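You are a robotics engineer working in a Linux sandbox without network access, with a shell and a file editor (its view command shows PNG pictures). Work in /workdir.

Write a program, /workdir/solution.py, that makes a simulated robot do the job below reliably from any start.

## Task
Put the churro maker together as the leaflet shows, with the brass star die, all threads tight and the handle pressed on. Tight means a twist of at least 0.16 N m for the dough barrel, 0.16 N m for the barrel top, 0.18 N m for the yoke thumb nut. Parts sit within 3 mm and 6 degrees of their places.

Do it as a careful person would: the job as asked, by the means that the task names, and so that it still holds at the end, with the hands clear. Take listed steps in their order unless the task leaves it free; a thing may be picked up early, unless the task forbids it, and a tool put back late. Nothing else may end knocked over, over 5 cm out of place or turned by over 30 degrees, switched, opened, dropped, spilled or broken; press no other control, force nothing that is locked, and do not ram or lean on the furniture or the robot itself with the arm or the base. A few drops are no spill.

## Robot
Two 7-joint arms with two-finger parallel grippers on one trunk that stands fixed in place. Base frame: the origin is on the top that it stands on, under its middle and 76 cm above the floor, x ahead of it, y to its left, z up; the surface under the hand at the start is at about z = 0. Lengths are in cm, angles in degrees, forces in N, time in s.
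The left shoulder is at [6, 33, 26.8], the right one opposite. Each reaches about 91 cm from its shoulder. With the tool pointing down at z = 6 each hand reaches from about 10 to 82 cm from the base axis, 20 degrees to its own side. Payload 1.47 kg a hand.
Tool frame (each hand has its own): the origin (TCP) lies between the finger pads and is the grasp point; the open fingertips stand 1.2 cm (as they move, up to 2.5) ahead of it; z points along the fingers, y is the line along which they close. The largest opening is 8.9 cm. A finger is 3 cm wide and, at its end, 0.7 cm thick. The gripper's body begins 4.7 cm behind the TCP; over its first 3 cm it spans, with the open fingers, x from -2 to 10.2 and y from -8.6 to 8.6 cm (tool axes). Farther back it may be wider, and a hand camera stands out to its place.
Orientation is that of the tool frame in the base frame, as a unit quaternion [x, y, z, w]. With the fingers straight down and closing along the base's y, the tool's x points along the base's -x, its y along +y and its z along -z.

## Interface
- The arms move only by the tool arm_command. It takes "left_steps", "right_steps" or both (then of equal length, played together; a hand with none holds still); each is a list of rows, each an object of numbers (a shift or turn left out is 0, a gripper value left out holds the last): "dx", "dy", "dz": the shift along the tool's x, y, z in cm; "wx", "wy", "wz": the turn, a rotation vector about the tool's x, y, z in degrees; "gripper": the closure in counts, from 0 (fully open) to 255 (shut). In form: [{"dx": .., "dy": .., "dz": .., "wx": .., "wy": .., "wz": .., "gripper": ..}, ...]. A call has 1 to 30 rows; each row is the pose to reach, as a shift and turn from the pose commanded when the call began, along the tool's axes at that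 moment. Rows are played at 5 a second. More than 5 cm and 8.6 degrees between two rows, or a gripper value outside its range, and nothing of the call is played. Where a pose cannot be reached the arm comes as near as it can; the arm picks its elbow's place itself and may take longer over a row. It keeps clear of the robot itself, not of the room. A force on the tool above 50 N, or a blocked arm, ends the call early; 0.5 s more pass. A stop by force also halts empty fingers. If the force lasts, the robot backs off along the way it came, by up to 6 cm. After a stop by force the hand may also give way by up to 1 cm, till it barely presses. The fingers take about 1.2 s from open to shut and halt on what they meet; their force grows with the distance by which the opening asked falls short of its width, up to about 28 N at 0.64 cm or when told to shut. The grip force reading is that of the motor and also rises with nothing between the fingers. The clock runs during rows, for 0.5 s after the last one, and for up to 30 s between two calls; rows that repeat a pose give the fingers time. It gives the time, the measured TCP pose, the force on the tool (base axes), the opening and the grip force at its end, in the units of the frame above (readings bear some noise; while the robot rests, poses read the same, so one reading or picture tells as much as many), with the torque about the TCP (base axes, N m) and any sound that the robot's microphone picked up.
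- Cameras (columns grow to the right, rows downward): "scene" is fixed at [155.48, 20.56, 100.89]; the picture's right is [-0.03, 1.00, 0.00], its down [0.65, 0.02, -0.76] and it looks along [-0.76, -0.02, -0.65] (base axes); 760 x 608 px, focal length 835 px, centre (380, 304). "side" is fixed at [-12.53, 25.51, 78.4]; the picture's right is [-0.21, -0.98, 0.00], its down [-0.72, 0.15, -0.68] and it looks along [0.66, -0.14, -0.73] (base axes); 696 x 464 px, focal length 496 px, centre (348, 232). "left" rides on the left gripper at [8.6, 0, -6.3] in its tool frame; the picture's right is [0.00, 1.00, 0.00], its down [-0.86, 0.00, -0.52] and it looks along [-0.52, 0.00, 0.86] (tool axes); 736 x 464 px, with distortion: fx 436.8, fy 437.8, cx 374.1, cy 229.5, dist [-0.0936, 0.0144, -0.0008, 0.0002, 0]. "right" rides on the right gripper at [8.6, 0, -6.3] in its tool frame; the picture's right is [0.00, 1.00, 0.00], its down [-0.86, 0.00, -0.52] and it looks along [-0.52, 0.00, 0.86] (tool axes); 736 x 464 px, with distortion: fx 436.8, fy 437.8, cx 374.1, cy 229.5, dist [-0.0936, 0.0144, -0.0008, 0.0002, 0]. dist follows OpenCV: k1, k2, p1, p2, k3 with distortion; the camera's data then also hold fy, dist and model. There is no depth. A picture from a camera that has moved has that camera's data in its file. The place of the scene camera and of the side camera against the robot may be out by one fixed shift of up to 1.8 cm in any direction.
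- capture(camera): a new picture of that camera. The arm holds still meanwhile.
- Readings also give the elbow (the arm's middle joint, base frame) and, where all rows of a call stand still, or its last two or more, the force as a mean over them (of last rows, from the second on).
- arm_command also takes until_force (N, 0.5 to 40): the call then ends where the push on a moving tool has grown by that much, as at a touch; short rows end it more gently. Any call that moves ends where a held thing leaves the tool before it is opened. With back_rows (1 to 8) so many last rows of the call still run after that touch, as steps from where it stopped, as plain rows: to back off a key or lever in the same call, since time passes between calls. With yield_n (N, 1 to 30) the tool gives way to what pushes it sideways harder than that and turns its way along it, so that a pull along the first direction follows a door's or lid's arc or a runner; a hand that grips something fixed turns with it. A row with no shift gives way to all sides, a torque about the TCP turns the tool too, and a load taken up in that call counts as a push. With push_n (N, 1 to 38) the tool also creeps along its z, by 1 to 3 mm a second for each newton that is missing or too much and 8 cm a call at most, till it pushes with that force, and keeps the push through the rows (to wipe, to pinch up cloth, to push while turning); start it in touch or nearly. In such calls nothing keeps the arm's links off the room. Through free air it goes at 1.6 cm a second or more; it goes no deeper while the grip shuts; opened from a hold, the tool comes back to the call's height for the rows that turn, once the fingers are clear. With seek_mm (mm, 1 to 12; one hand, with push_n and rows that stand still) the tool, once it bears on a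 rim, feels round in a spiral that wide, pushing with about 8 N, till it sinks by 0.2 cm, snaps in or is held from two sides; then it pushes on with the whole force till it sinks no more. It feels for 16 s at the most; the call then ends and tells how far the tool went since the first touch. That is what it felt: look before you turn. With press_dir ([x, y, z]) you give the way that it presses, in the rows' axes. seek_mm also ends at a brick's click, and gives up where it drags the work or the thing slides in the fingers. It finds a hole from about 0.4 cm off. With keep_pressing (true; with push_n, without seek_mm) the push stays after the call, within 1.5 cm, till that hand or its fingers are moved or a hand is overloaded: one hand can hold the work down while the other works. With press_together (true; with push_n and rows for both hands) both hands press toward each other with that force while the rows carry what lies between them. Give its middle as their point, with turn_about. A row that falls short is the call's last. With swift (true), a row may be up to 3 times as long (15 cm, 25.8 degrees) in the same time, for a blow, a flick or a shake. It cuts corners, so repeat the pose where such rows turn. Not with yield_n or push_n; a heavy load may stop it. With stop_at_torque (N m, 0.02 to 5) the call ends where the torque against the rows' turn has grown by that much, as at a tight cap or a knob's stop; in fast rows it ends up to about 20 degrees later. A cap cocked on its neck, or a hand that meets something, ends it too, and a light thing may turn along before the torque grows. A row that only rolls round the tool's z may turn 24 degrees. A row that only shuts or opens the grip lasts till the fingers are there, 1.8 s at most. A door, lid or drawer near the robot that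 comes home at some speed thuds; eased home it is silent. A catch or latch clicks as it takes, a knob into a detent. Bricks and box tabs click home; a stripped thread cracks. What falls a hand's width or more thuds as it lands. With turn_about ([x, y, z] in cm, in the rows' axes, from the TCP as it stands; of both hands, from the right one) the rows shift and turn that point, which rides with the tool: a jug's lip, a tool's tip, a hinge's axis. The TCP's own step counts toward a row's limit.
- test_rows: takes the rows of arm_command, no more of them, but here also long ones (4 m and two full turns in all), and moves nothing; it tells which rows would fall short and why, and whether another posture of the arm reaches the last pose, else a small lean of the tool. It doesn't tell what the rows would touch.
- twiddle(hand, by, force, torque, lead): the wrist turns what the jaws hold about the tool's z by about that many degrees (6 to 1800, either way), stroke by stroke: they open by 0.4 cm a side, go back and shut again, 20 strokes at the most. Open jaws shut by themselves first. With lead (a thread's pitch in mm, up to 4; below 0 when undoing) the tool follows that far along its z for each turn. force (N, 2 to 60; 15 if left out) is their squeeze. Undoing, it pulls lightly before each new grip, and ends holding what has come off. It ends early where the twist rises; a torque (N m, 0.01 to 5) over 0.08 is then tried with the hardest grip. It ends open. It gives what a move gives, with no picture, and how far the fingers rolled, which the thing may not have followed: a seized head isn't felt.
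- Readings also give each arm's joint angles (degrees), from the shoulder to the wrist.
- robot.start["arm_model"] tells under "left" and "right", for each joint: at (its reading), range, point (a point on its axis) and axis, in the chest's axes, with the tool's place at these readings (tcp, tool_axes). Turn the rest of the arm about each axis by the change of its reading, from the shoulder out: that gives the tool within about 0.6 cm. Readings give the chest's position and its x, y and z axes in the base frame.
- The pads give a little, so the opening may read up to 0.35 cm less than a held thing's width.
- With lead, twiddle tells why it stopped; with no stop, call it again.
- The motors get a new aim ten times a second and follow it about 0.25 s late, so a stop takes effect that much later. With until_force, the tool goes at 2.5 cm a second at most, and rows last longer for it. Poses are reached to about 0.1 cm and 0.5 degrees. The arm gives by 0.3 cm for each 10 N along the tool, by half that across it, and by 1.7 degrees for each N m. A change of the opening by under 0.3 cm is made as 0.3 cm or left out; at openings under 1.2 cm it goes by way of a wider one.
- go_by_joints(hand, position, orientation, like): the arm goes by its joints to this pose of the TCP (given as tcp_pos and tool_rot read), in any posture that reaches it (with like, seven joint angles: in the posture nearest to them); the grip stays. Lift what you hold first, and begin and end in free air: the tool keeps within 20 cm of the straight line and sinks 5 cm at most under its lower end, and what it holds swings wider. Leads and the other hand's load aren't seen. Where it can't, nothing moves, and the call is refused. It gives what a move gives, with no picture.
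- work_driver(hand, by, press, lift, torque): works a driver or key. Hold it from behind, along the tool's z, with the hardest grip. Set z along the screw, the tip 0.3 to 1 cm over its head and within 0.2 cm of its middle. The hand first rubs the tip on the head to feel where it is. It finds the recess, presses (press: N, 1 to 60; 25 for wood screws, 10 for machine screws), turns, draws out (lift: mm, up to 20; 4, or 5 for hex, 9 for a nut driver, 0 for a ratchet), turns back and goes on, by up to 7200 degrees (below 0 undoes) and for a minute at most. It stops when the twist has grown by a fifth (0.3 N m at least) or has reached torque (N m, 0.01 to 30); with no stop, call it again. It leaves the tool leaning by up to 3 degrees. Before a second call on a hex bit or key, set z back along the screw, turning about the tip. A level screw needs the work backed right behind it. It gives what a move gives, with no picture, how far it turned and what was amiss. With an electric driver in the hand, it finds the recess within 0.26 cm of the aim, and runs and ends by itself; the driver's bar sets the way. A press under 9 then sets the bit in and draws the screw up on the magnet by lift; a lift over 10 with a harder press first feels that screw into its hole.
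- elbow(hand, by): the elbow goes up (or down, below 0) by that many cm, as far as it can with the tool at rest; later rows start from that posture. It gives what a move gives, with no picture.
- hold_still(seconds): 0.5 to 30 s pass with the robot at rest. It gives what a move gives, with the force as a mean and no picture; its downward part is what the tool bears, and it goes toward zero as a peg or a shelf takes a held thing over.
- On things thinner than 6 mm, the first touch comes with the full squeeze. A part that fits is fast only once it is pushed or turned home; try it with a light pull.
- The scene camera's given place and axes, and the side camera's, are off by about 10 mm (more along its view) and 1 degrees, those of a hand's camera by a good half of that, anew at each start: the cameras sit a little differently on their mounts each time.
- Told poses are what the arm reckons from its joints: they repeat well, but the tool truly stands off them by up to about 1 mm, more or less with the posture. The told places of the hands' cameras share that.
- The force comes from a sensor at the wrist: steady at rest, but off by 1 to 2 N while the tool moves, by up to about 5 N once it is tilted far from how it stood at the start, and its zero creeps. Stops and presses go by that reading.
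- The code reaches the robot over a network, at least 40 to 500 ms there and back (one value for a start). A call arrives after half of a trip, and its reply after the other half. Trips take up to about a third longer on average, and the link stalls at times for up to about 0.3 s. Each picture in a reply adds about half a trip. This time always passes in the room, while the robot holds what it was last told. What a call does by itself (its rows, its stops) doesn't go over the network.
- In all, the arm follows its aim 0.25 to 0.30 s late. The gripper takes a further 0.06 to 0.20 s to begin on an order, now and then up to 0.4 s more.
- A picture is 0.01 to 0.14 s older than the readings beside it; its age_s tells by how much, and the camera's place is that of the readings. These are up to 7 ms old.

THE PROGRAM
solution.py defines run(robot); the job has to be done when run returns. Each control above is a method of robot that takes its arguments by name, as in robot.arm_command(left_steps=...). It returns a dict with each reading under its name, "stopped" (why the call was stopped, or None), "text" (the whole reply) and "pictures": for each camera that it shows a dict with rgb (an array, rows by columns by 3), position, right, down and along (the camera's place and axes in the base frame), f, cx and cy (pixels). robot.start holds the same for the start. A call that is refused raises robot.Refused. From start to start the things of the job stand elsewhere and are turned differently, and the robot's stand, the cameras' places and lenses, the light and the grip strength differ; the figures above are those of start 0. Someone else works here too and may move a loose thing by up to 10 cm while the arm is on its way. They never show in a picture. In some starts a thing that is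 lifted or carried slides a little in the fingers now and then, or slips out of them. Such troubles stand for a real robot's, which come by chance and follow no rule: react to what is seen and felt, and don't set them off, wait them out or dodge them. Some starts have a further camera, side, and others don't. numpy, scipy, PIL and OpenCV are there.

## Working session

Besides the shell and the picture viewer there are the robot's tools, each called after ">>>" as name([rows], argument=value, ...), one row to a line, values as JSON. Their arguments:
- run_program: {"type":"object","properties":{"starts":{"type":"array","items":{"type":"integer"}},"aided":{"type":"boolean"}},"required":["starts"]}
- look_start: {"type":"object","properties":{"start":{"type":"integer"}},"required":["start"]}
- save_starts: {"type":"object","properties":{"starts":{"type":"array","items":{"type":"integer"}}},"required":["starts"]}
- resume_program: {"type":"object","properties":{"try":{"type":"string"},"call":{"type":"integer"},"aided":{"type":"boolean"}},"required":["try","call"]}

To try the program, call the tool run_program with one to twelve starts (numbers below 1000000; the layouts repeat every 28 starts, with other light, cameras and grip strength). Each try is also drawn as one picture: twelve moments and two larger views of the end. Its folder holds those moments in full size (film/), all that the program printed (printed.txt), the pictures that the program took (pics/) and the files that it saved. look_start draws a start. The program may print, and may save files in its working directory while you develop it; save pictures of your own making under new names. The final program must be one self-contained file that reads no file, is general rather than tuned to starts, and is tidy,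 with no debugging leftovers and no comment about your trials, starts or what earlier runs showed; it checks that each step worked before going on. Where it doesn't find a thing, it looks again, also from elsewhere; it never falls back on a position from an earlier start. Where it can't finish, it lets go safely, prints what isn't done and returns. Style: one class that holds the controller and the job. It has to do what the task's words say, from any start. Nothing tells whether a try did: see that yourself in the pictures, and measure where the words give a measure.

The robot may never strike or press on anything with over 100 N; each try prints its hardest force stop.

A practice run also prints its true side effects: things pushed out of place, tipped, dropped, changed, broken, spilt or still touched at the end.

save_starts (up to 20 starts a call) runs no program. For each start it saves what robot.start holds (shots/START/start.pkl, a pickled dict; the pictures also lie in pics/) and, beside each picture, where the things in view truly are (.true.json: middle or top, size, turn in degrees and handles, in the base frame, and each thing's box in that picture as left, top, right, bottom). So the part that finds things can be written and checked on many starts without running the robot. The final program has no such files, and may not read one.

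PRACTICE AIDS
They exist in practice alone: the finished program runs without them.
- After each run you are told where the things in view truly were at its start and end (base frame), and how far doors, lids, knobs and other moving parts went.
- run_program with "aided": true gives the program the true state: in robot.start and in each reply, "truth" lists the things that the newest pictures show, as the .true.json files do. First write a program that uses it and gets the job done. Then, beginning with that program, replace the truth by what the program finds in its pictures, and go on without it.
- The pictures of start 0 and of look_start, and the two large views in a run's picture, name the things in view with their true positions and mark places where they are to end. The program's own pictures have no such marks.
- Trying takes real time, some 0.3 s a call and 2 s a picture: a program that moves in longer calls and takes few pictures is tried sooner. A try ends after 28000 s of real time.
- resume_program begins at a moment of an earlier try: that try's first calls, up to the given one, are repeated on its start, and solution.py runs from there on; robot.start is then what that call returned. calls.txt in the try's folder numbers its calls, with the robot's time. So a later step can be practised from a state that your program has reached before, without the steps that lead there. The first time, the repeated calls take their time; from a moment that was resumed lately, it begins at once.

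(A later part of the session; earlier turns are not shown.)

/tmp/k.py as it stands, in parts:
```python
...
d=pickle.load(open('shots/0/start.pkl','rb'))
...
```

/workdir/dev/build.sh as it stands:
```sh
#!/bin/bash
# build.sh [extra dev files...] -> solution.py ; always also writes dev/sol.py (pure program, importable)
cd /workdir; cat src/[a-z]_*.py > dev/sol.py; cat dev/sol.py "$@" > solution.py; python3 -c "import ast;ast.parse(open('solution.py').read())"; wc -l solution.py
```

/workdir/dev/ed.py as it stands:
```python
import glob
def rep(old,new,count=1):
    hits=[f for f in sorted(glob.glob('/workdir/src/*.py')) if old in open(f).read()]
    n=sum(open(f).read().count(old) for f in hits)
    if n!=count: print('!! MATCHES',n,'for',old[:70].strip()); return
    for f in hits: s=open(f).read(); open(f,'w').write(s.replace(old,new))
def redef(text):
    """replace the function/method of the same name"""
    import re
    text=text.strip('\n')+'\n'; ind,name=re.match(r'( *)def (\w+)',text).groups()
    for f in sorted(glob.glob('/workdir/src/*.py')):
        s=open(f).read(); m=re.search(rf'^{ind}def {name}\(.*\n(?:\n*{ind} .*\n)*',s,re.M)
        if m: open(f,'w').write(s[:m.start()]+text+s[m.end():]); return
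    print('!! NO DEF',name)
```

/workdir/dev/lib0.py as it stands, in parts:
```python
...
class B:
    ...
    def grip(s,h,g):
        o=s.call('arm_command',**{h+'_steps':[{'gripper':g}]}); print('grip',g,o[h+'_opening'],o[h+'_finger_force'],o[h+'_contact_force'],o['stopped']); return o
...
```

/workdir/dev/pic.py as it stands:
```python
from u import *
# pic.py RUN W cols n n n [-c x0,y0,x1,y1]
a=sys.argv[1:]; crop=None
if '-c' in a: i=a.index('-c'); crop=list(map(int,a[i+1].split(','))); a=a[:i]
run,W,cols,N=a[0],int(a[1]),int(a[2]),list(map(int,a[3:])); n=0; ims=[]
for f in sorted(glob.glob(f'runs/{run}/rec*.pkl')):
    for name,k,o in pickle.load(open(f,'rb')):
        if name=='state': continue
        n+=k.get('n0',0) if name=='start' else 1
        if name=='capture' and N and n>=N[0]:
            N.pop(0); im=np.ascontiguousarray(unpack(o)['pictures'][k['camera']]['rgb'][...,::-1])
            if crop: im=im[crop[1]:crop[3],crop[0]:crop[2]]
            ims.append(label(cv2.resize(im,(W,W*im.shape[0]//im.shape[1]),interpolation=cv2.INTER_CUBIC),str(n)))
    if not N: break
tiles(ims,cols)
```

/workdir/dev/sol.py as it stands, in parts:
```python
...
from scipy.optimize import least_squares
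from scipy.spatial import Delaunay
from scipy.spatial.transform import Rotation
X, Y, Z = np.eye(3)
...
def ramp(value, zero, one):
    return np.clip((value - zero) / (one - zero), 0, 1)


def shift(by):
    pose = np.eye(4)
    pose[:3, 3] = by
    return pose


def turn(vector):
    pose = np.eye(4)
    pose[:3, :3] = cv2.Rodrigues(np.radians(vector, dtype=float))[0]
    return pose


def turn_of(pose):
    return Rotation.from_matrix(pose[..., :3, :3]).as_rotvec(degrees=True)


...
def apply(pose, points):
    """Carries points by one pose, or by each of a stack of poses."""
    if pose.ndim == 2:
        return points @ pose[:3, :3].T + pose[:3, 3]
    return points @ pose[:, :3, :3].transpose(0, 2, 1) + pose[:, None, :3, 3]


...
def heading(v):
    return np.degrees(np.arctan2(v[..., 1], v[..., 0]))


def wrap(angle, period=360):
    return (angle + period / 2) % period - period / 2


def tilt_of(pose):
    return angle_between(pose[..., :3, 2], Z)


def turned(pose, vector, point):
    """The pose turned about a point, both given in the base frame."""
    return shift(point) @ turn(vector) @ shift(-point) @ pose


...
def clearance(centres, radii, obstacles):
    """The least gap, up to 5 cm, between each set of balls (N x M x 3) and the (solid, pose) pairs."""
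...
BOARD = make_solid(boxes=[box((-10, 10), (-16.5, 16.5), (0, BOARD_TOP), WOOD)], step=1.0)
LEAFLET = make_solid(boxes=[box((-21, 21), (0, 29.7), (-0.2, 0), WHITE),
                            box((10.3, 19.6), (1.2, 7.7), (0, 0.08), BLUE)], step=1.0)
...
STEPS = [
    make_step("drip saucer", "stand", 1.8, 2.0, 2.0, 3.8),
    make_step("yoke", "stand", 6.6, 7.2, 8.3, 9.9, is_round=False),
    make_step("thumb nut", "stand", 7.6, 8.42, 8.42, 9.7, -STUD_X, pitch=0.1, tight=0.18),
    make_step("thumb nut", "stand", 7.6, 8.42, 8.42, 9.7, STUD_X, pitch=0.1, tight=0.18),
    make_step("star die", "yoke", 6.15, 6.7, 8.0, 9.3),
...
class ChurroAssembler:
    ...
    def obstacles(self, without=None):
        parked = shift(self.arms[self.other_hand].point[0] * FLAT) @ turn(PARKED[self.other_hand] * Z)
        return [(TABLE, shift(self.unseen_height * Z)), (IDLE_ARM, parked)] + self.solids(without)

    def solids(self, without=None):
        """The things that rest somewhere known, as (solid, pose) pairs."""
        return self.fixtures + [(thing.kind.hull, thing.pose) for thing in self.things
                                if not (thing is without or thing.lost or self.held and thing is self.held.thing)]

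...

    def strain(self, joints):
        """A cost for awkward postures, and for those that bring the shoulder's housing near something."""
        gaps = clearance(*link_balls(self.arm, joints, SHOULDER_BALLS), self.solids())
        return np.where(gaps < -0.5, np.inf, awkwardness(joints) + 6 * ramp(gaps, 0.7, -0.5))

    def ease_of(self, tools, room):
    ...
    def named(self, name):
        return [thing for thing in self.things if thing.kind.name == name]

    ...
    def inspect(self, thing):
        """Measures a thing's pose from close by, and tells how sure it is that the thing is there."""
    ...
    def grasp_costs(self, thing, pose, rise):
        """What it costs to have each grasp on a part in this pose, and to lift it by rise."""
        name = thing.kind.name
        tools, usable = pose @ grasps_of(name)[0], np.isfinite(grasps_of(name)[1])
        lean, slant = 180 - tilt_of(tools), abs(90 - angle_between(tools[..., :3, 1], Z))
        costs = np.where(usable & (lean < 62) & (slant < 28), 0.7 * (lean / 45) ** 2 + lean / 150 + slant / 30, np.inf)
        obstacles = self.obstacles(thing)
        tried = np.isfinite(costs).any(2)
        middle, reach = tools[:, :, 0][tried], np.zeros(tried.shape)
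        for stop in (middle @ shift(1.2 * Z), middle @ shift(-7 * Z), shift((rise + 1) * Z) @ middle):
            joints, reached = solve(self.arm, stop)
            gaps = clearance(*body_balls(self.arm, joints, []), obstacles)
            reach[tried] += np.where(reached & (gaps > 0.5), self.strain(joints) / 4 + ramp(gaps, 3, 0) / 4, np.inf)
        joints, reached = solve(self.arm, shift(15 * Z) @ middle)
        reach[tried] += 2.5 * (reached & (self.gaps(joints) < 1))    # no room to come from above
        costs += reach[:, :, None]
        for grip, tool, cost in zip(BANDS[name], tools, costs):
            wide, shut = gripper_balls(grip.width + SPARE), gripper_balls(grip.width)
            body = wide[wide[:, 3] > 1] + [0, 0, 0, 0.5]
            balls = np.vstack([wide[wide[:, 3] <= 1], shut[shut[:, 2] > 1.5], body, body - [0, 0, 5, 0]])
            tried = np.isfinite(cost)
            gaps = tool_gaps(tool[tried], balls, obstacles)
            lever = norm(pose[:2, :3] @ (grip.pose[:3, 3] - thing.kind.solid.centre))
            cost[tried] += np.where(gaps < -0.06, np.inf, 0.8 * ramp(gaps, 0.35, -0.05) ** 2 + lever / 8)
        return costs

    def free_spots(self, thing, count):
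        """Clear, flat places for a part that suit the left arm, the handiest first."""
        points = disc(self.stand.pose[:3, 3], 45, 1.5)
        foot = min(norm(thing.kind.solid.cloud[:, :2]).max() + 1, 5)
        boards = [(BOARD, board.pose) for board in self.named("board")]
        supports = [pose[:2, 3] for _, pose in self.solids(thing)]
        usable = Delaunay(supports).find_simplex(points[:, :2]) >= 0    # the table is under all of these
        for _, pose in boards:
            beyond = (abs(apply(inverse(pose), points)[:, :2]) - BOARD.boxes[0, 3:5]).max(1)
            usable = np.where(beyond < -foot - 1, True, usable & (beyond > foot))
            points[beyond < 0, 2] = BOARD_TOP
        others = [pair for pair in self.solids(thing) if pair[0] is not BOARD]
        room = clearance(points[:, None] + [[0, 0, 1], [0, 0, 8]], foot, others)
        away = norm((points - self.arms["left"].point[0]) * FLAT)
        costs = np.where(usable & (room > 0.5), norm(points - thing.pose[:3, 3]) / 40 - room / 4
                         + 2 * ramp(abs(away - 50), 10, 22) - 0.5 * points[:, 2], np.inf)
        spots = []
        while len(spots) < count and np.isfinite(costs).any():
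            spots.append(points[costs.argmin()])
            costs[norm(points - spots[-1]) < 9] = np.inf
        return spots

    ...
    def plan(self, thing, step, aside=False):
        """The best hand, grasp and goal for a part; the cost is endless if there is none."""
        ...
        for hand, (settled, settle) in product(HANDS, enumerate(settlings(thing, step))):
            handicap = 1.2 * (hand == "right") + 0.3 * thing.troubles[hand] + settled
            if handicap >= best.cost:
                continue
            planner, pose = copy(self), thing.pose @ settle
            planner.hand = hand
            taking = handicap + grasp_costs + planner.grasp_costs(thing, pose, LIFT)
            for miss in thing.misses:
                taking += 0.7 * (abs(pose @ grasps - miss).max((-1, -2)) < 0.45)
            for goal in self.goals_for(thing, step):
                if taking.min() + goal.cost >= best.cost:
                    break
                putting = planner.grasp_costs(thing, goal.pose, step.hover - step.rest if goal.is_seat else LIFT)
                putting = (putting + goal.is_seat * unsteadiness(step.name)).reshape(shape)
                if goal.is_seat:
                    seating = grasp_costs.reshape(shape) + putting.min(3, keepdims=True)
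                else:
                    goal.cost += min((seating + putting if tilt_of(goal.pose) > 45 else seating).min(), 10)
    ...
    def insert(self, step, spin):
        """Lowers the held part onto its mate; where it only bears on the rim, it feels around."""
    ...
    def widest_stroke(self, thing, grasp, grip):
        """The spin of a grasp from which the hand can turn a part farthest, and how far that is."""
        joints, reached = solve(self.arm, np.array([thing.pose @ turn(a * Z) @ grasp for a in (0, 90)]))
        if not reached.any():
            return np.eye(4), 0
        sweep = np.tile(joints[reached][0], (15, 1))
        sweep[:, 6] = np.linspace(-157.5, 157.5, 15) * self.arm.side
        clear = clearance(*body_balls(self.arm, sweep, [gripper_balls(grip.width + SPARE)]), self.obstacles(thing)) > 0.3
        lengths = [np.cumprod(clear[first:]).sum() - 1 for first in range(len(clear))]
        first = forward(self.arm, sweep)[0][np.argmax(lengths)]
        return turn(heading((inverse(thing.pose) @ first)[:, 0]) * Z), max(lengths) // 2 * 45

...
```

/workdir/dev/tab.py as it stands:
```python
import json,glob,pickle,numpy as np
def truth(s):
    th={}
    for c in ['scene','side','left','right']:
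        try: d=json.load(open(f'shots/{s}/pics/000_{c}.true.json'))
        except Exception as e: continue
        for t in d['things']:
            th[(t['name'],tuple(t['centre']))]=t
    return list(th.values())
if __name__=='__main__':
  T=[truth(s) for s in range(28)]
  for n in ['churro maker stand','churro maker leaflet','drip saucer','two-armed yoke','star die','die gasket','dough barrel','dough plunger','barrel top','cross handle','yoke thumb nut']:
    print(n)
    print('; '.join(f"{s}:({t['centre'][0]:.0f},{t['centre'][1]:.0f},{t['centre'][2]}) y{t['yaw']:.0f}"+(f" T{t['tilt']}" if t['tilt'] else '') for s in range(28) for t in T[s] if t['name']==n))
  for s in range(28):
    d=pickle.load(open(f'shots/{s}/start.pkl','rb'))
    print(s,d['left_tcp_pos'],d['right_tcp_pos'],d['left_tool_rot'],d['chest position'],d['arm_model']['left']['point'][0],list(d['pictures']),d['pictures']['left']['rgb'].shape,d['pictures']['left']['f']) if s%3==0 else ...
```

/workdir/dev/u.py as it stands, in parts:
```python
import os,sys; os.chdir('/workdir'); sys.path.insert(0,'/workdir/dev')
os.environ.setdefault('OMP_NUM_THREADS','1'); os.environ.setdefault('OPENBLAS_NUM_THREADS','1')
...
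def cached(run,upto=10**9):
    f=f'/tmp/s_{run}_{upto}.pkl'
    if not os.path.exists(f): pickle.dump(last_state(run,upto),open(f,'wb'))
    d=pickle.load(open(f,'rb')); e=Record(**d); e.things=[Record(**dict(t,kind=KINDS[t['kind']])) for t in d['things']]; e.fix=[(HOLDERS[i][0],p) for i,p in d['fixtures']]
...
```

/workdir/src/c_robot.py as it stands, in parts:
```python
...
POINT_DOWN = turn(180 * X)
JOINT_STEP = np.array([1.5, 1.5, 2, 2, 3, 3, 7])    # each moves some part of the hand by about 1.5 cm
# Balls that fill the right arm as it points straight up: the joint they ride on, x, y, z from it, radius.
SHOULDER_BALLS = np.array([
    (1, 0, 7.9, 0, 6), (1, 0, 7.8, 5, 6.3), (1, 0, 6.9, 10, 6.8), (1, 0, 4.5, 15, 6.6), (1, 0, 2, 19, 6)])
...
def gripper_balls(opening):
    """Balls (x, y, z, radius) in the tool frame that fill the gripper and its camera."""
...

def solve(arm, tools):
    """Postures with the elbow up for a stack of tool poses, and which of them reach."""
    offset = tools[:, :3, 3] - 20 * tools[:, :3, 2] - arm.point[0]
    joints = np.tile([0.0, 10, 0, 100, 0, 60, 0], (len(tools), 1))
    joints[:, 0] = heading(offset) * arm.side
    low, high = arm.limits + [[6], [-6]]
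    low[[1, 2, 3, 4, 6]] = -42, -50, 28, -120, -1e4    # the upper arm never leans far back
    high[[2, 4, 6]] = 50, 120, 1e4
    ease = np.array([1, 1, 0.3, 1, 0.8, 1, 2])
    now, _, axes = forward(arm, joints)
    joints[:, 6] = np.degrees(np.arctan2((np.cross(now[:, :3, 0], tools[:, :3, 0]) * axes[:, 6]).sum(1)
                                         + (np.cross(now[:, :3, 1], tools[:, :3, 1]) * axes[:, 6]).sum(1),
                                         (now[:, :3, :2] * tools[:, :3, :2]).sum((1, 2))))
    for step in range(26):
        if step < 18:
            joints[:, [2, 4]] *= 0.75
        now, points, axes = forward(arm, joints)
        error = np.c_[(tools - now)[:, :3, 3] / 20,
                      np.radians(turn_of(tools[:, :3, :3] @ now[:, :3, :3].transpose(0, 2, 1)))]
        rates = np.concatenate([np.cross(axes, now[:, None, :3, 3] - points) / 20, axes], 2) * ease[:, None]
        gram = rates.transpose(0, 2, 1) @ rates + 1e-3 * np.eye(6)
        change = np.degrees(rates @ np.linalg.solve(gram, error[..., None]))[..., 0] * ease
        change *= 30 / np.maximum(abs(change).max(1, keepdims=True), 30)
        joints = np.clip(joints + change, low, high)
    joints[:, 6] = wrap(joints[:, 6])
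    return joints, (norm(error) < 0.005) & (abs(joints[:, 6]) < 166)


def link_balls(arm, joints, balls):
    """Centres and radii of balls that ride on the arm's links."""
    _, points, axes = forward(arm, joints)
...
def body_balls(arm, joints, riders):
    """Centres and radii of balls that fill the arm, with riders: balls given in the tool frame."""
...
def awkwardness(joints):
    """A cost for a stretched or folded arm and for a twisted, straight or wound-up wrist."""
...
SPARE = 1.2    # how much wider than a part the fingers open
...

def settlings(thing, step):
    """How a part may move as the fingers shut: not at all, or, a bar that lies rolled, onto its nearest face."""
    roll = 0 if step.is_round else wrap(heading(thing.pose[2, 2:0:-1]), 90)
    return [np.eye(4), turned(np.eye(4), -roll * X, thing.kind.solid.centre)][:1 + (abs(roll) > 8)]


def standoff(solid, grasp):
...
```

View /workdir/v/a.png

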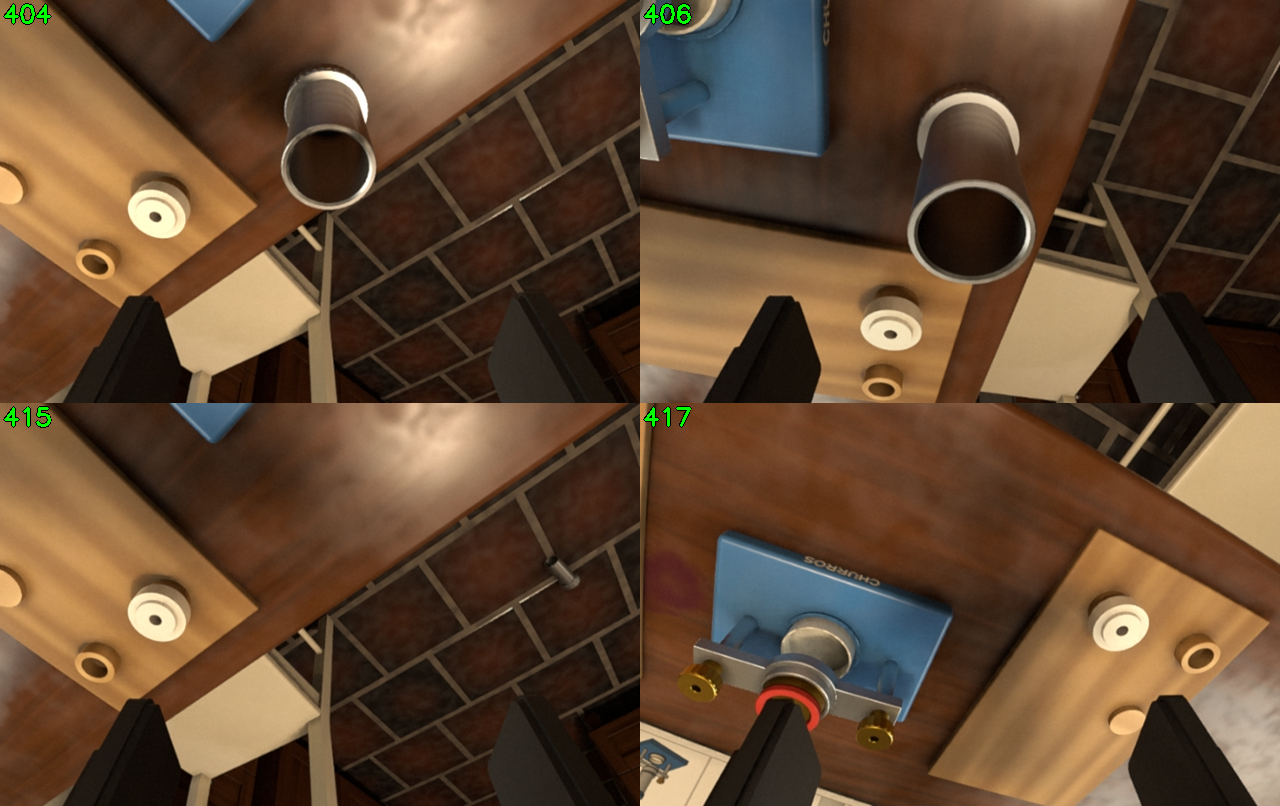

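```bash
cd /workdir; cat > /tmp/e.py <<'E'
import sys; sys.path.insert(0,'/workdir/dev')
from ed import *
redef('''    def strain(self, joints):
        """A cost for awkward postures, and for those that bring the shoulder's housing near the leaflet."""
        gaps = self.shoulder_gaps(joints)
        return np.where(gaps < 0.5, np.inf, awkwardness(joints) + 4 * ramp(gaps, 1.8, 0.5))
''')
rep('''    def strain(self, joints):''','''    def shoulder_gaps(self, joints):
        """The room between the shoulder's housing and the leaflet, the one thing that stands so tall."""
        sheets = [(LEAFLET, leaflet.pose) for leaflet in self.named("leaflet")]
        return clearance(*link_balls(self.arm, joints, SHOULDER_BALLS), sheets)

    def strain(self, joints):''')
rep('''        lengths = [np.cumprod(clear[first:]).sum() - 1 for first in range(len(clear))]
''','''        swung = sweep + np.outer(sweep[:, 6] - sweep[0, 6], ROLL_SWING)
        most = np.cumprod(self.shoulder_gaps(swung) > 0.3).sum()
        lengths = [np.cumprod(clear[first:first + most]).sum() - 1 for first in range(len(clear))]
''')
rep('''        clear = clearance(*body_balls(self.arm, sweep, [gripper_balls(grip.width + SPARE)]), self.obstacles(thing)) > 0.3
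''','''        balls = body_balls(self.arm, sweep, [gripper_balls(grip.width + SPARE)])
        clear = clearance(*balls, self.obstacles(thing)) > 0.3
''')
rep('''# Balls that fill the right arm''','''ROLL_SWING = np.array([0.14, 0, 0, 0, 0, 0, 0])    # the shoulder swings along when rows roll the hand
# Balls that fill the right arm''')
rep('''            wide, shut = gripper_balls(grip.width + SPARE), gripper_balls(grip.width)
''','''            wide = gripper_balls(grip.width + SPARE)
            shutting = np.vstack([gripper_balls(grip.width + SPARE / 2), gripper_balls(grip.width)])
''')
rep("shut[shut[:, 2] > 1.5]","shutting[shutting[:, 2] > 1.5]")
rep('''                taking += 0.7 * (abs(pose @ grasps - miss).max((-1, -2)) < 0.45)
''','''                apart = abs(pose @ grasps - miss).max((-1, -2))
                taking += 0.7 * (apart < 0.45) + 0.6 * (apart < 2.1)
''')
redef('''def settlings(thing, step):
    """How a part may move as the fingers shut: not at all, or, if it is a bar, by rolling to suit their slant."""
    onto_face = -wrap(heading(thing.pose[2, 2:0:-1]), 90)
    rolls = [0] if step.is_round else [0, onto_face] if abs(onto_face) > 8 else [0, -26, 26]
    return [turned(np.eye(4), roll * X, thing.kind.solid.centre) for roll in rolls]
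''')
rep('''        supports = [pose[:2, 3] for _, pose in self.solids(thing)]
        usable = Delaunay(supports).find_simplex(points[:, :2]) >= 0    # the table is under all of these
''','''        outline = ConvexHull(np.vstack([apply(pose, solid.cloud if solid is BOARD else Z[None])[:, :2]
                                        for solid, pose in self.solids(thing)])).equations
        inland = -(points[:, :2] @ outline[:, :2].T + outline[:, 2]).max(1)    # the table's edge is no nearer
        usable = inland > foot
''')
rep('''                         + 2 * ramp(abs(away - 50), 10, 22) - 0.5 * points[:, 2], np.inf)''',
'''                         + 2 * ramp(abs(away - 50), 10, 22) + 2 * ramp(inland, 22, 4) - 0.5 * points[:, 2], np.inf)''')
rep("import Delaunay","import ConvexHull")
E
python3 /tmp/e.py; cat > /tmp/a.py <<'E'
import sys,re; sys.path.insert(0,'/workdir/dev')
from u import *
def show(c,name,i=0):
    t=[x for x in c.named(name) if not x.fitted][i]; st=[s for s in STEPS if s.name==name][0]; t0=time.time(); p=c.plan(t,st)
    print(name,t.pose[:3,3],p.hand,round(p.cost,2),end=' ')
    if np.isfinite(p.cost): T=t.pose@p.settle@p.grasp; print('lean',round(180-tilt_of(T)),'g',p.grasp[:3,3],'settle',turn_of(p.settle),'goal',p.goal.is_seat,p.goal.pose[:3,3],end='')
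    print(' cpu',round(time.time()-t0,1),np.array(c.free_spots(t,3)).round().tolist())
show(cached('022_start163',623),'handle')
show(cached('022_start166',513),'plunger')
show(cached('022_start161',85),'yoke')
c=cached('022_start156',183); show(c,'thumb nut',0);show(c,'thumb nut',1)
show(cached('022_start145',385),'barrel')
E
python3 /tmp/a.py
```

```text
handle [79.34 64.64  0.04] left 5.76 lean 26 g [-0.   -0.    3.52] settle [-26.   0.   0.] goal False [69.26 52.67  0.9 ] cpu 2.6 [[60.0, 54.0, 1.0], [44.0, 53.0, 0.0], [69.0, 53.0, 1.0]]
plunger [69.55 43.64  0.07] left 2.15 lean 15 g [-0.27 -0.27 12.93] settle [0. 0. 0.] goal True [49.8   7.54 10.03] cpu 2.8 [[54.0, 27.0, 1.0], [33.0, -7.0, 1.0], [26.0, -13.0, 1.0]]
yoke [20.55  0.68  0.01] left 5.28 lean 0 g [-4.7  0.   2.8] settle [0. 0. 0.] goal False [18.23 -3.41  0.03] cpu 6.8 [[18.0, -3.0, 0.0], [27.0, -8.0, 0.0], [29.0, 16.0, 1.0]]
thumb nut [71.58 42.09 -0.05] left 4.67 lean 37 g [-1.   -0.27  3.45] settle [0. 0. 0.] goal False [50.39 18.44  0.  ] cpu 2.5 [[50.0, 18.0, 0.0], [43.0, 12.0, 0.0], [28.0, -3.0, 1.0]]
thumb nut [81.84 12.28  0.05] left inf  cpu 0.2 [[47.0, 15.0, 0.0], [32.0, -7.0, 1.0], [41.0, 8.0, 0.0]]
barrel [72.76 53.01  4.11] left 3.91 lean 49 g [-1.06 -0.    7.56] settle [0. 0. 0.] goal False [35.67 17.74  0.9 ] cpu 7.1 [[66.0, 48.0, 1.0], [36.0, 18.0, 1.0], [75.0, 49.0, 1.0]]
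```

```bash
cd /workdir; cat > /tmp/a.py <<'E'
import sys,re; sys.path.insert(0,'/workdir/dev')
from u import *
np.set_printoptions(precision=1)
c=cached('022_start156',183)
for p in ([81.84,12.28,1.6],[71.58,42.09,1.6]):
 p=np.array(p)
 for c.hand,lim in (('left',None),('left',35),('left',50),('right',None)):
  arm=copy(c.arm); arm.limits=arm.limits.copy()
  if lim: arm.limits[0,0]=lim-6-(22 if p[1]>30 else 0)
  f=shift(p)@turn(heading(p-arm.point[0])*Z)
  T=np.array([f@turn(-l*Y)@shift(2*Z)@POINT_DOWN for l in (0,15,30,45,60)])
  J,ok=solve(arm,T); print(c.hand,lim,ok*1,c.shoulder_gaps(J),J[2,:6].round(),J[3,:6].round())
for t in c.things: print(t.kind.name,t.pose[:3,3].round(),end='; ')
E
python3 /tmp/a.py
```

```text
left None [0 1 1 1 1] [-6.3 -3.4 -0.9 -0.8 -1.8] [15. 59.  0. 72.  0. 19.] [15. 58.  0. 85. -0. -8.]
left 35 [0 0 0 0 0] [-0.5 -0.3  0.8  1.4 -0.3] [35. 55. -9. 79. 19. 16.] [ 35.  51.  -3.  99. -12. -15.]
left 50 [0 0 0 0 0] [1.4 2.7 5.  3.8 1.9] [ 50.  14.   7. 158. -61. -24.] [ 50.  47. -16. 108. -33. -24.]
right None [0 0 0 0 1] [5. 5. 5. 5. 5.] [31. 90. -0. 28.  0. 48.] [31. 88. -0. 28.  0. 20.]
left None [1 1 1 1 1] [-0.9 -0.2 -0.  -0.3 -0.9] [ -8.  38.   0. 111.   0.   0.] [ -8.  42.   0. 119.  -0. -26.]
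left 35 [0 0 0 0 0] [0.6 1.3 1.7 1.2 0.3] [ 13.  35.  -1. 118.  23.  -3.] [ 13.  41. -11. 123. -12. -29.]
left 50 [0 0 0 0 0] [2.  3.  4.4 2.7 0.6] [ 28.  24. -10. 138. -50. -17.] [ 28.  40. -22. 128. -21. -34.]
right None [0 0 0 0 0] [5. 5. 5. 5. 5.] [49. 76. -0. 33.  0. 69.] [ 49. 108.  -0.  28.   0.  49.]
stand [55.  0.  0.]; leaflet [39. 27.  1.]; board [68. 23. -0.]; board [ 33. -15.  -0.]; gasket [ 30. -19.   2.]; barrel top [74. 13.  1.]; drip saucer [55.  0.  2.]; star die [ 36. -23.   1.]; plain die [ 44. -19.   1.]; handle [68. 19.  1.]; thumb nut [72. 42. -0.]; thumb nut [82. 12.  0.]; plunger [81. 28.  2.]; yoke [55.  0.  7.]; barrel [54. 33.  4.]; 
```

```bash
cd /workdir; cat > /tmp/a.py <<'E'
import sys,re,inspect; sys.path.insert(0,'/workdir/dev')
from u import *
np.set_printoptions(precision=1)
exec(inspect.getsource(solve).replace("def solve(arm, tools)","def solve(arm, tools,s)").replace("joints[:, [2, 4]] *= 0.75","joints[:, 2] = s+0.75*(joints[:,2]-s); joints[:,4]*=0.75+.25*bool(s)"))
c=cached('022_start156',183); c.hand='left'
for p in ([81.84,12.28,1.6],[71.58,42.09,1.6],[81,28,2.]):
 p=np.array(p)
 for s in (0,-15,-30,-45,30):
  arm=c.arm
  f=shift(p)@turn(heading(p-arm.point[0])*Z)
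  T=np.array([f@turn(-l*Y)@shift(2*Z)@POINT_DOWN for l in (0,15,30,37,45,60)])
  J,ok=solve(arm,T,s); print(s,ok*1,c.shoulder_gaps(J),J[2,:6].round(),J[3,:6].round())
E
python3 /tmp/a.py
```

```text
0 [0 1 1 1 1 1] [-6.3 -3.4 -0.9 -0.7 -0.8 -1.8] [15. 59.  0. 72.  0. 19.] [15. 57.  0. 80.  0.  6.]
-15 [0 1 1 1 1 1] [-6.  -3.5 -0.8 -0.5 -0.8 -1.8] [ 26.  60. -14.  71.  26.  21.] [ 27.  59. -13.  77.  39.  10.]
-30 [0 1 1 1 1 1] [-5.9 -3.7 -0.6 -0.2 -0.8 -1.8] [ 35.  64. -29.  69.  48.  27.] [ 37.  63. -29.  74.  63.  17.]
-45 [0 1 1 1 1 1] [-6.2 -3.9 -0.5 -0.2 -0.  -1.7] [ 42.  69. -44.  67.  66.  34.] [ 45.  69. -44.  73.  80.  26.]
30 [0 1 1 1 1 1] [-5.9 -3.9 -1.7 -1.7 -0.8 -2.5] [ -4.  64.  29.  69. -48.  27.] [ -7.  63.  29.  74. -63.  17.]
0 [1 1 1 1 1 1] [-0.9 -0.2 -0.  -0.1 -0.3 -0.9] [ -8.  38.   0. 111.   0.   0.] [ -8.  39.   0. 116.  -0. -12.]
-15 [1 1 1 1 1 1] [-0.6  0.3  0.7 -0.1  0.  -0.6] [  7.  40. -12. 108.  46.   5.] [ -6.  40.  -8. 113. -34. -12.]
-30 [1 1 1 1 1 1] [-0.3  1.2  1.7 -0.2  0.5 -0.5] [ 22.  44. -28. 104.  69.  13.] [ -6.  41. -12. 107. -64. -12.]
-45 [1 1 1 1 1 1] [-1.1  0.7  1.4  0.2  0.3 -1.4] [ 33.  51. -43. 103.  82.  23.] [  8.  47. -32.  98. -88. -22.]
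30 [1 1 1 1 1 1] [-1.2 -1.2 -1.3 -0.3 -1.  -1.2] [-38.  44.  28. 104. -69.  13.] [-10.  41.  12. 107.  64. -12.]
0 [0 1 1 1 1 1] [-1.7 -1.1 -0.5 -0.5 -0.6 -1.1] [ 4. 51.  0. 85.  0. 13.] [ 4. 51.  0. 92.  0.  0.]
-15 [0 1 1 1 1 1] [-1.7 -1.1  0.1  0.1 -0.5 -1.1] [ 16.  53. -14.  84.  30.  16.] [ 17.  53. -12.  88.  47.   5.]
-30 [0 1 1 1 1 1] [-1.6 -1.5 -0.2 -0.  -0.6 -1.6] [ 27.  57. -29.  81.  53.  22.] [ 29.  57. -28.  84.  72.  14.]
-45 [0 1 1 1 1 1] [-2.  -2.1 -0.4 -0.1 -1.4 -2.1] [ 36.  63. -44.  80.  70.  30.] [ 38.  63. -43.  83.  86.  23.]
30 [0 1 1 1 1 1] [-1.8 -1.8 -1.4 -1.4 -0.9 -1.9] [-19.  57.  29.  81. -53.  22.] [-21.  57.  28.  84. -72.  14.]
```

```bash
cd /workdir; cat > /tmp/e.py <<'E'
import sys; sys.path.insert(0,'/workdir/dev')
from ed import *
rep("np.where(gaps < 0.5, np.inf, awkwardness(joints) + 4 * ramp(gaps, 1.8, 0.5))","np.where(gaps < -1.5, np.inf, awkwardness(joints) + 14 * ramp(gaps, 1.7, -1.5))")
E
python3 /tmp/e.py; cat >> dev/u.py <<'E'
def show(c,name,i=0):
    t=[x for x in c.named(name) if not x.fitted][i]; st=[s for s in STEPS if s.name==name][0]; t0=time.time(); p=c.plan(t,st)
    print(name,t.pose[:3,3],p.hand,round(p.cost,2),end=' ')
    if np.isfinite(p.cost):
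        T=t.pose@p.settle@p.grasp; d=copy(c); d.hand=p.hand; print('lean',round(180-tilt_of(T)),'g',p.grasp[:3,3],'settle',turn_of(p.settle)[0],'goal',p.goal.is_seat,p.goal.pose[:3,3],'sh',d.shoulder_gaps(solve(d.arm,T[None])[0]),end='')
    print(' cpu',round(time.time()-t0,1),np.array(c.free_spots(t,3)).round().tolist()); return p
E
cat > /tmp/a.py <<'E'
import sys,re; sys.path.insert(0,'/workdir/dev')
from u import *
show(cached('022_start166',513),'plunger')
c=cached('022_start156',183); show(c,'thumb nut',0);show(c,'thumb nut',1); show(c,'plunger')
c=cached('022_start161',85); show(c,'yoke')
for t in c.things: print(t.kind.name,t.pose[:3,3].round(),round(float(heading(t.pose[:,0]))),end='; ')
E
python3 /tmp/a.py; python3 dev/pic.py 022_start161 640 2 5 82
```

```text
plunger [69.55 43.64  0.07] left 2.51 lean 15 g [-0.27 -0.27 12.93] settle 0.0 goal True [49.8   7.54 10.03] sh [0.88] cpu 6.7 [[54.0, 27.0, 1.0], [33.0, -7.0, 1.0], [26.0, -13.0, 1.0]]
thumb nut [71.58 42.09 -0.05] left 4.84 lean 37 g [-1.   -0.27  3.45] settle 0.0 goal False [50.39 18.44  0.  ] sh [1.17] cpu 2.8 [[50.0, 18.0, 0.0], [43.0, 12.0, 0.0], [28.0, -3.0, 1.0]]
thumb nut [81.84 12.28  0.05] left 10.22 lean 37 g [-0.28 -0.07  3.95] settle 0.0 goal False [32.39 -7.06  0.9 ] sh [-0.85] cpu 2.6 [[47.0, 15.0, 0.0], [32.0, -7.0, 1.0], [41.0, 8.0, 0.0]]
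plunger [81.45 27.59  2.06] left 20.58 lean 41 g [-1.98  0.53  3.73] settle 0.0 goal False [45.04 15.76  1.93] sh [-1.1] cpu 11.1 [[47.0, 17.0, 0.0], [32.0, -7.0, 1.0], [41.0, 9.0, 0.0]]
yoke [20.55  0.68  0.01] left 5.28 lean 0 g [-4.7  0.   2.8] settle 0.0 goal False [18.23 -3.41  0.03] sh [5.] cpu 7.3 [[18.0, -3.0, 0.0], [27.0, -8.0, 0.0], [29.0, 16.0, 1.0]]
stand [45. 33.  0.] 64; leaflet [33. 52.  1.] 57; board [31. 10. -0.] 54; board [62. 52.  0.] 54; gasket [29.  5.  2.] 0; barrel top [78. 55.  1.] 59; drip saucer [45. 33.  2.] 170; star die [18. 19.  1.] 0; plain die [43.  7.  1.] 0; handle [64. 53.  1.] 82; thumb nut [73. 38.  0.] -1; thumb nut [78. 45.  1.] 144; plunger [60. 64.  1.] 0; yoke [21.  1.  0.] 144; barrel [48. 62.  4.] 83; Traceback (most recent call last):
  File "/workdir/dev/pic.py", line 15, in <module>
    tiles(ims,cols)
    ~~~~~^^^^^^^^^^
  File "/workdir/dev/u.py", line 50, in tiles
    cv2.imwrite(out,np.vstack([np.hstack(ims[i:i+cols]) for i in range(0,len(ims),cols)]))
                               ~~~~~~~~~^^^^^^^^^^^^^^^
    return _nx.concatenate(arrs, 1, dtype=dtype, casting=casting)
           ~~~~~~~~~~~~~~~^^^^^^^^^^^^^^^^^^^^^^^^^^^^^^^^^^^^^^^
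ValueError: all the input array dimensions except for the concatenation axis must match exactly, but along dimension 0, the array at index 0 has size 512 and the array at index 1 has size 403
```

View /workdir/v/a.png

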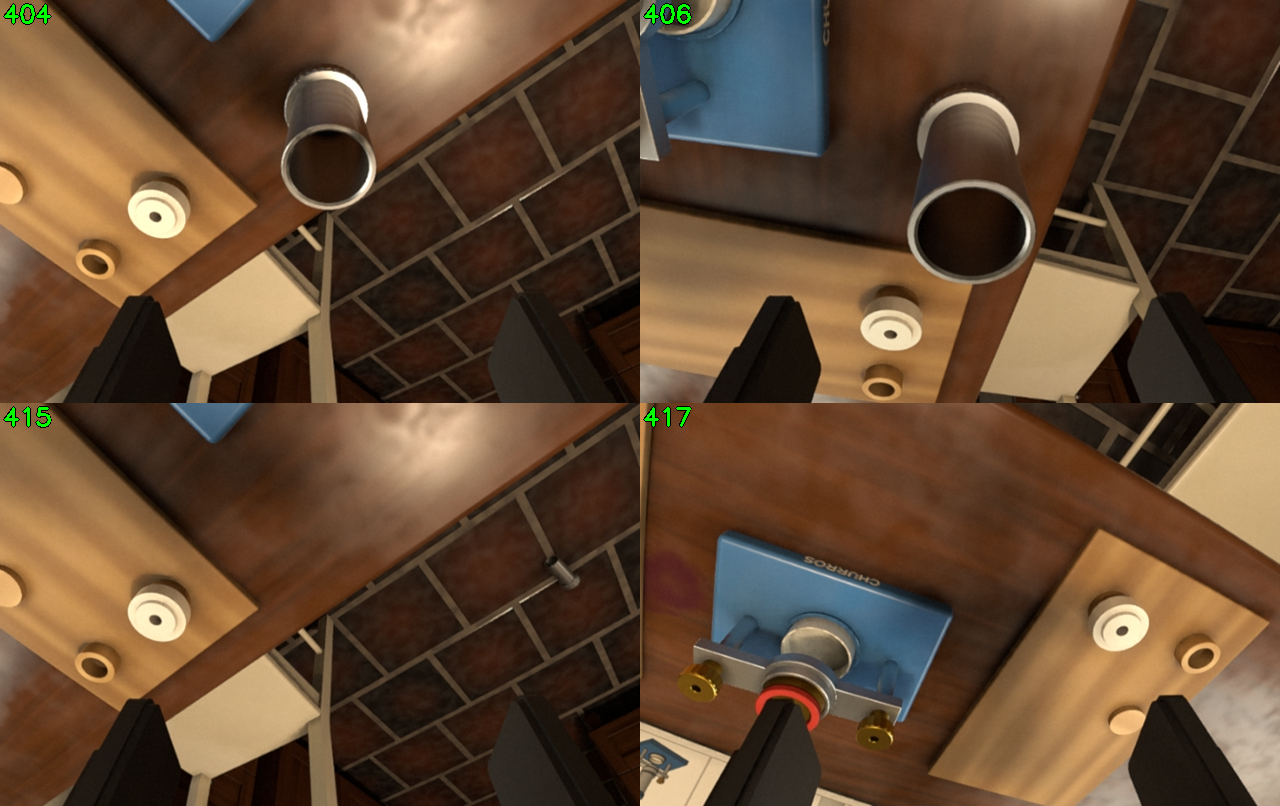

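```bash
cd /workdir; cat > /tmp/e.py <<'E'
import sys; sys.path.insert(0,'/workdir/dev')
from ed import *
rep("np.where(gaps < -1.5, np.inf, awkwardness(joints) + 14 * ramp(gaps, 1.7, -1.5))","np.where(gaps < -2.2, np.inf, awkwardness(joints) + 17 * ramp(gaps, 1.7, -2.2))")
E
python3 /tmp/e.py; python3 -c "
import sys; sys.path.insert(0,'dev'); import u"; (python3 dev/m.py 29 31 32 37 40 > /tmp/m1.txt 2>&1 &  python3 dev/m.py 44 45 49 50 55 > /tmp/m2.txt 2>&1; wait); cat /tmp/m1.txt /tmp/m2.txt | cut -c1-520
```

```text
   mock: rows out of reach [21.81 26.58  3.52]
   mock: rows out of reach [21.81 26.58  3.52]
29 sim734 cpu43 saucer:l0.2 0/0 | yoke:l1.7 15/15 | mb nut:l0.1 0/0 | mb nut:l0.5 15/15 | ar die:l2.3 15/34 | gasket:l2.0 15/15 | barrel:l0.1 0/0 | lunger:l0.4 15/15 | el top:l4.7 45/45* | el top:l0.2 0/0 | handle:l0.1 0/0
   mock: rows out of reach [86.18 22.84  4.11]
   mock: rows out of reach [86.18 22.84  4.11]
31 sim764 cpu52 saucer:l0.2 0/0 | yoke:l1.0 0/0 | mb nut:l4.9 45/21* | mb nut:l0.1 0/0 | mb nut:l0.1 0/0 | ar die:l1.7 15/15 | gasket:l2.0 15/15 | barrel:l0.1 0/0 | lunger:l0.5 15/15 | el top:l0.7 15/15 | handle:l3.1 30/30* | handle:l0.1 0/0
32 sim786 cpu68 saucer:l0.4 0/0 | yoke:l3.4 30/30* | yoke:l1.3 15/15 | mb nut:l0.1 0/0 | mb nut:l0.1 0/0 | ar die:l2.2 15/32 | gasket:l2.0 15/15 | barrel:l4.1 45/51* | barrel:l0.1 0/0 | lunger:l0.1 0/0 | el top:l0.1 0/0 | handle:l1.2 15/20
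37 sim804 cpu97 saucer:l1.5 15/15 | yoke:l0.8 0/0 | mb nut:l0.1 0/0 | mb nut:l0.5 15/15 | ar die:l0.8 0/0 | gasket:l2.0 15/15 | barrel:l4.0 60/34* | barrel:l0.2 0/0 | lunger:l10.1 105/10* | lunger:l3.8 45/45* | lunger:l0.1 0/0 | el top:l0.1 0/0 | handle:l0.1 0/0
40 sim708 cpu40 saucer:l0.9 15/15 | yoke:l0.8 15/15 | mb nut:l0.1 0/0 | mb nut:l0.1 0/0 | ar die:r2.0 0/0 | gasket:r3.2 15/15 | barrel:l0.1 0/0 | lunger:l0.1 0/0 | el top:l0.1 0/0 | handle:l0.1 0/0
44 sim898 cpu134 saucer:l0.2 0/0 | yoke:r5.0 30/30* | yoke:l0.2 0/0 | mb nut:l7.6 30/30* | mb nut:l0.1 0/0 | mb nut:l2.8 15/15 | ar die:l0.8 0/0 | gasket:l2.0 15/15 | barrel:l4.2 60/33* | barrel:l0.1 0/0 | lunger:l16.7 135/35* | lunger:l4.0 60/30* | lunger:l0.1 0/0 | el top:l1.6 15/15 | handle:l0.2 0/0
45 sim836 cpu108 saucer:l0.2 0/0 | yoke:l0.7 0/0 | mb nut:l0.1 0/0 | mb nut:l9.5 90/1* | mb nut:l4.4 60/30* | mb nut:l0.1 0/0 | ar die:l0.8 0/0 | gasket:l2.0 15/15 | barrel:l9.9 105/11* | barrel:l3.8 45/45* | barrel:l0.1 0/0 | lunger:l0.1 0/0 | el top:l0.8 15/15 | handle:l0.6 0/0
49 sim804 cpu85 saucer:l0.2 0/0 | yoke:l2.0 0/0 | mb nut:l0.1 0/0 | mb nut:l9.6 105/16* | mb nut:l4.4 60/30* | mb nut:l0.1 0/0 | ar die:l2.4 15/15 | gasket:l2.0 15/15 | barrel:l4.2 60/34* | barrel:l0.1 0/0 | lunger:l0.1 0/0 | el top:l0.7 15/15 | handle:l0.1 0/0
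50 sim830 cpu83 saucer:l0.9 15/15 | yoke:l0.6 0/0 | mb nut:l0.1 0/0 | mb nut:l0.1 0/0 | ar die:r7.1 60/12* | ar die:l0.8 0/0 | gasket:r3.2 15/15 | barrel:l4.2 45/49* | barrel:l0.1 0/0 | lunger:l0.2 0/0 | el top:l0.5 15/1 | handle:l2.9 0/15* | handle:l0.2 0/0
55 sim791 cpu95 saucer:l0.4 0/0 | yoke:l0.4 0/0 | mb nut:l0.1 0/0 | mb nut:l0.1 0/0 | ar die:l2.2 15/34 | gasket:l2.0 15/15 | barrel:l4.0 45/48* | barrel:l0.1 0/0 | lunger:l12.0 120/28* | lunger:l3.8 45/45* | lunger:l0.1 0/0 | el top:l0.6 15/3 | handle:l0.8 15/15
```

```bash
cd /workdir; dev/build.sh dev/rec.py dev/trace.py; df -h /workdir | tail -1; du -sh runs
```

```text
1868 solution.py
/dev/vda        252G   11G   72G  13% /
8.1G	runs
```

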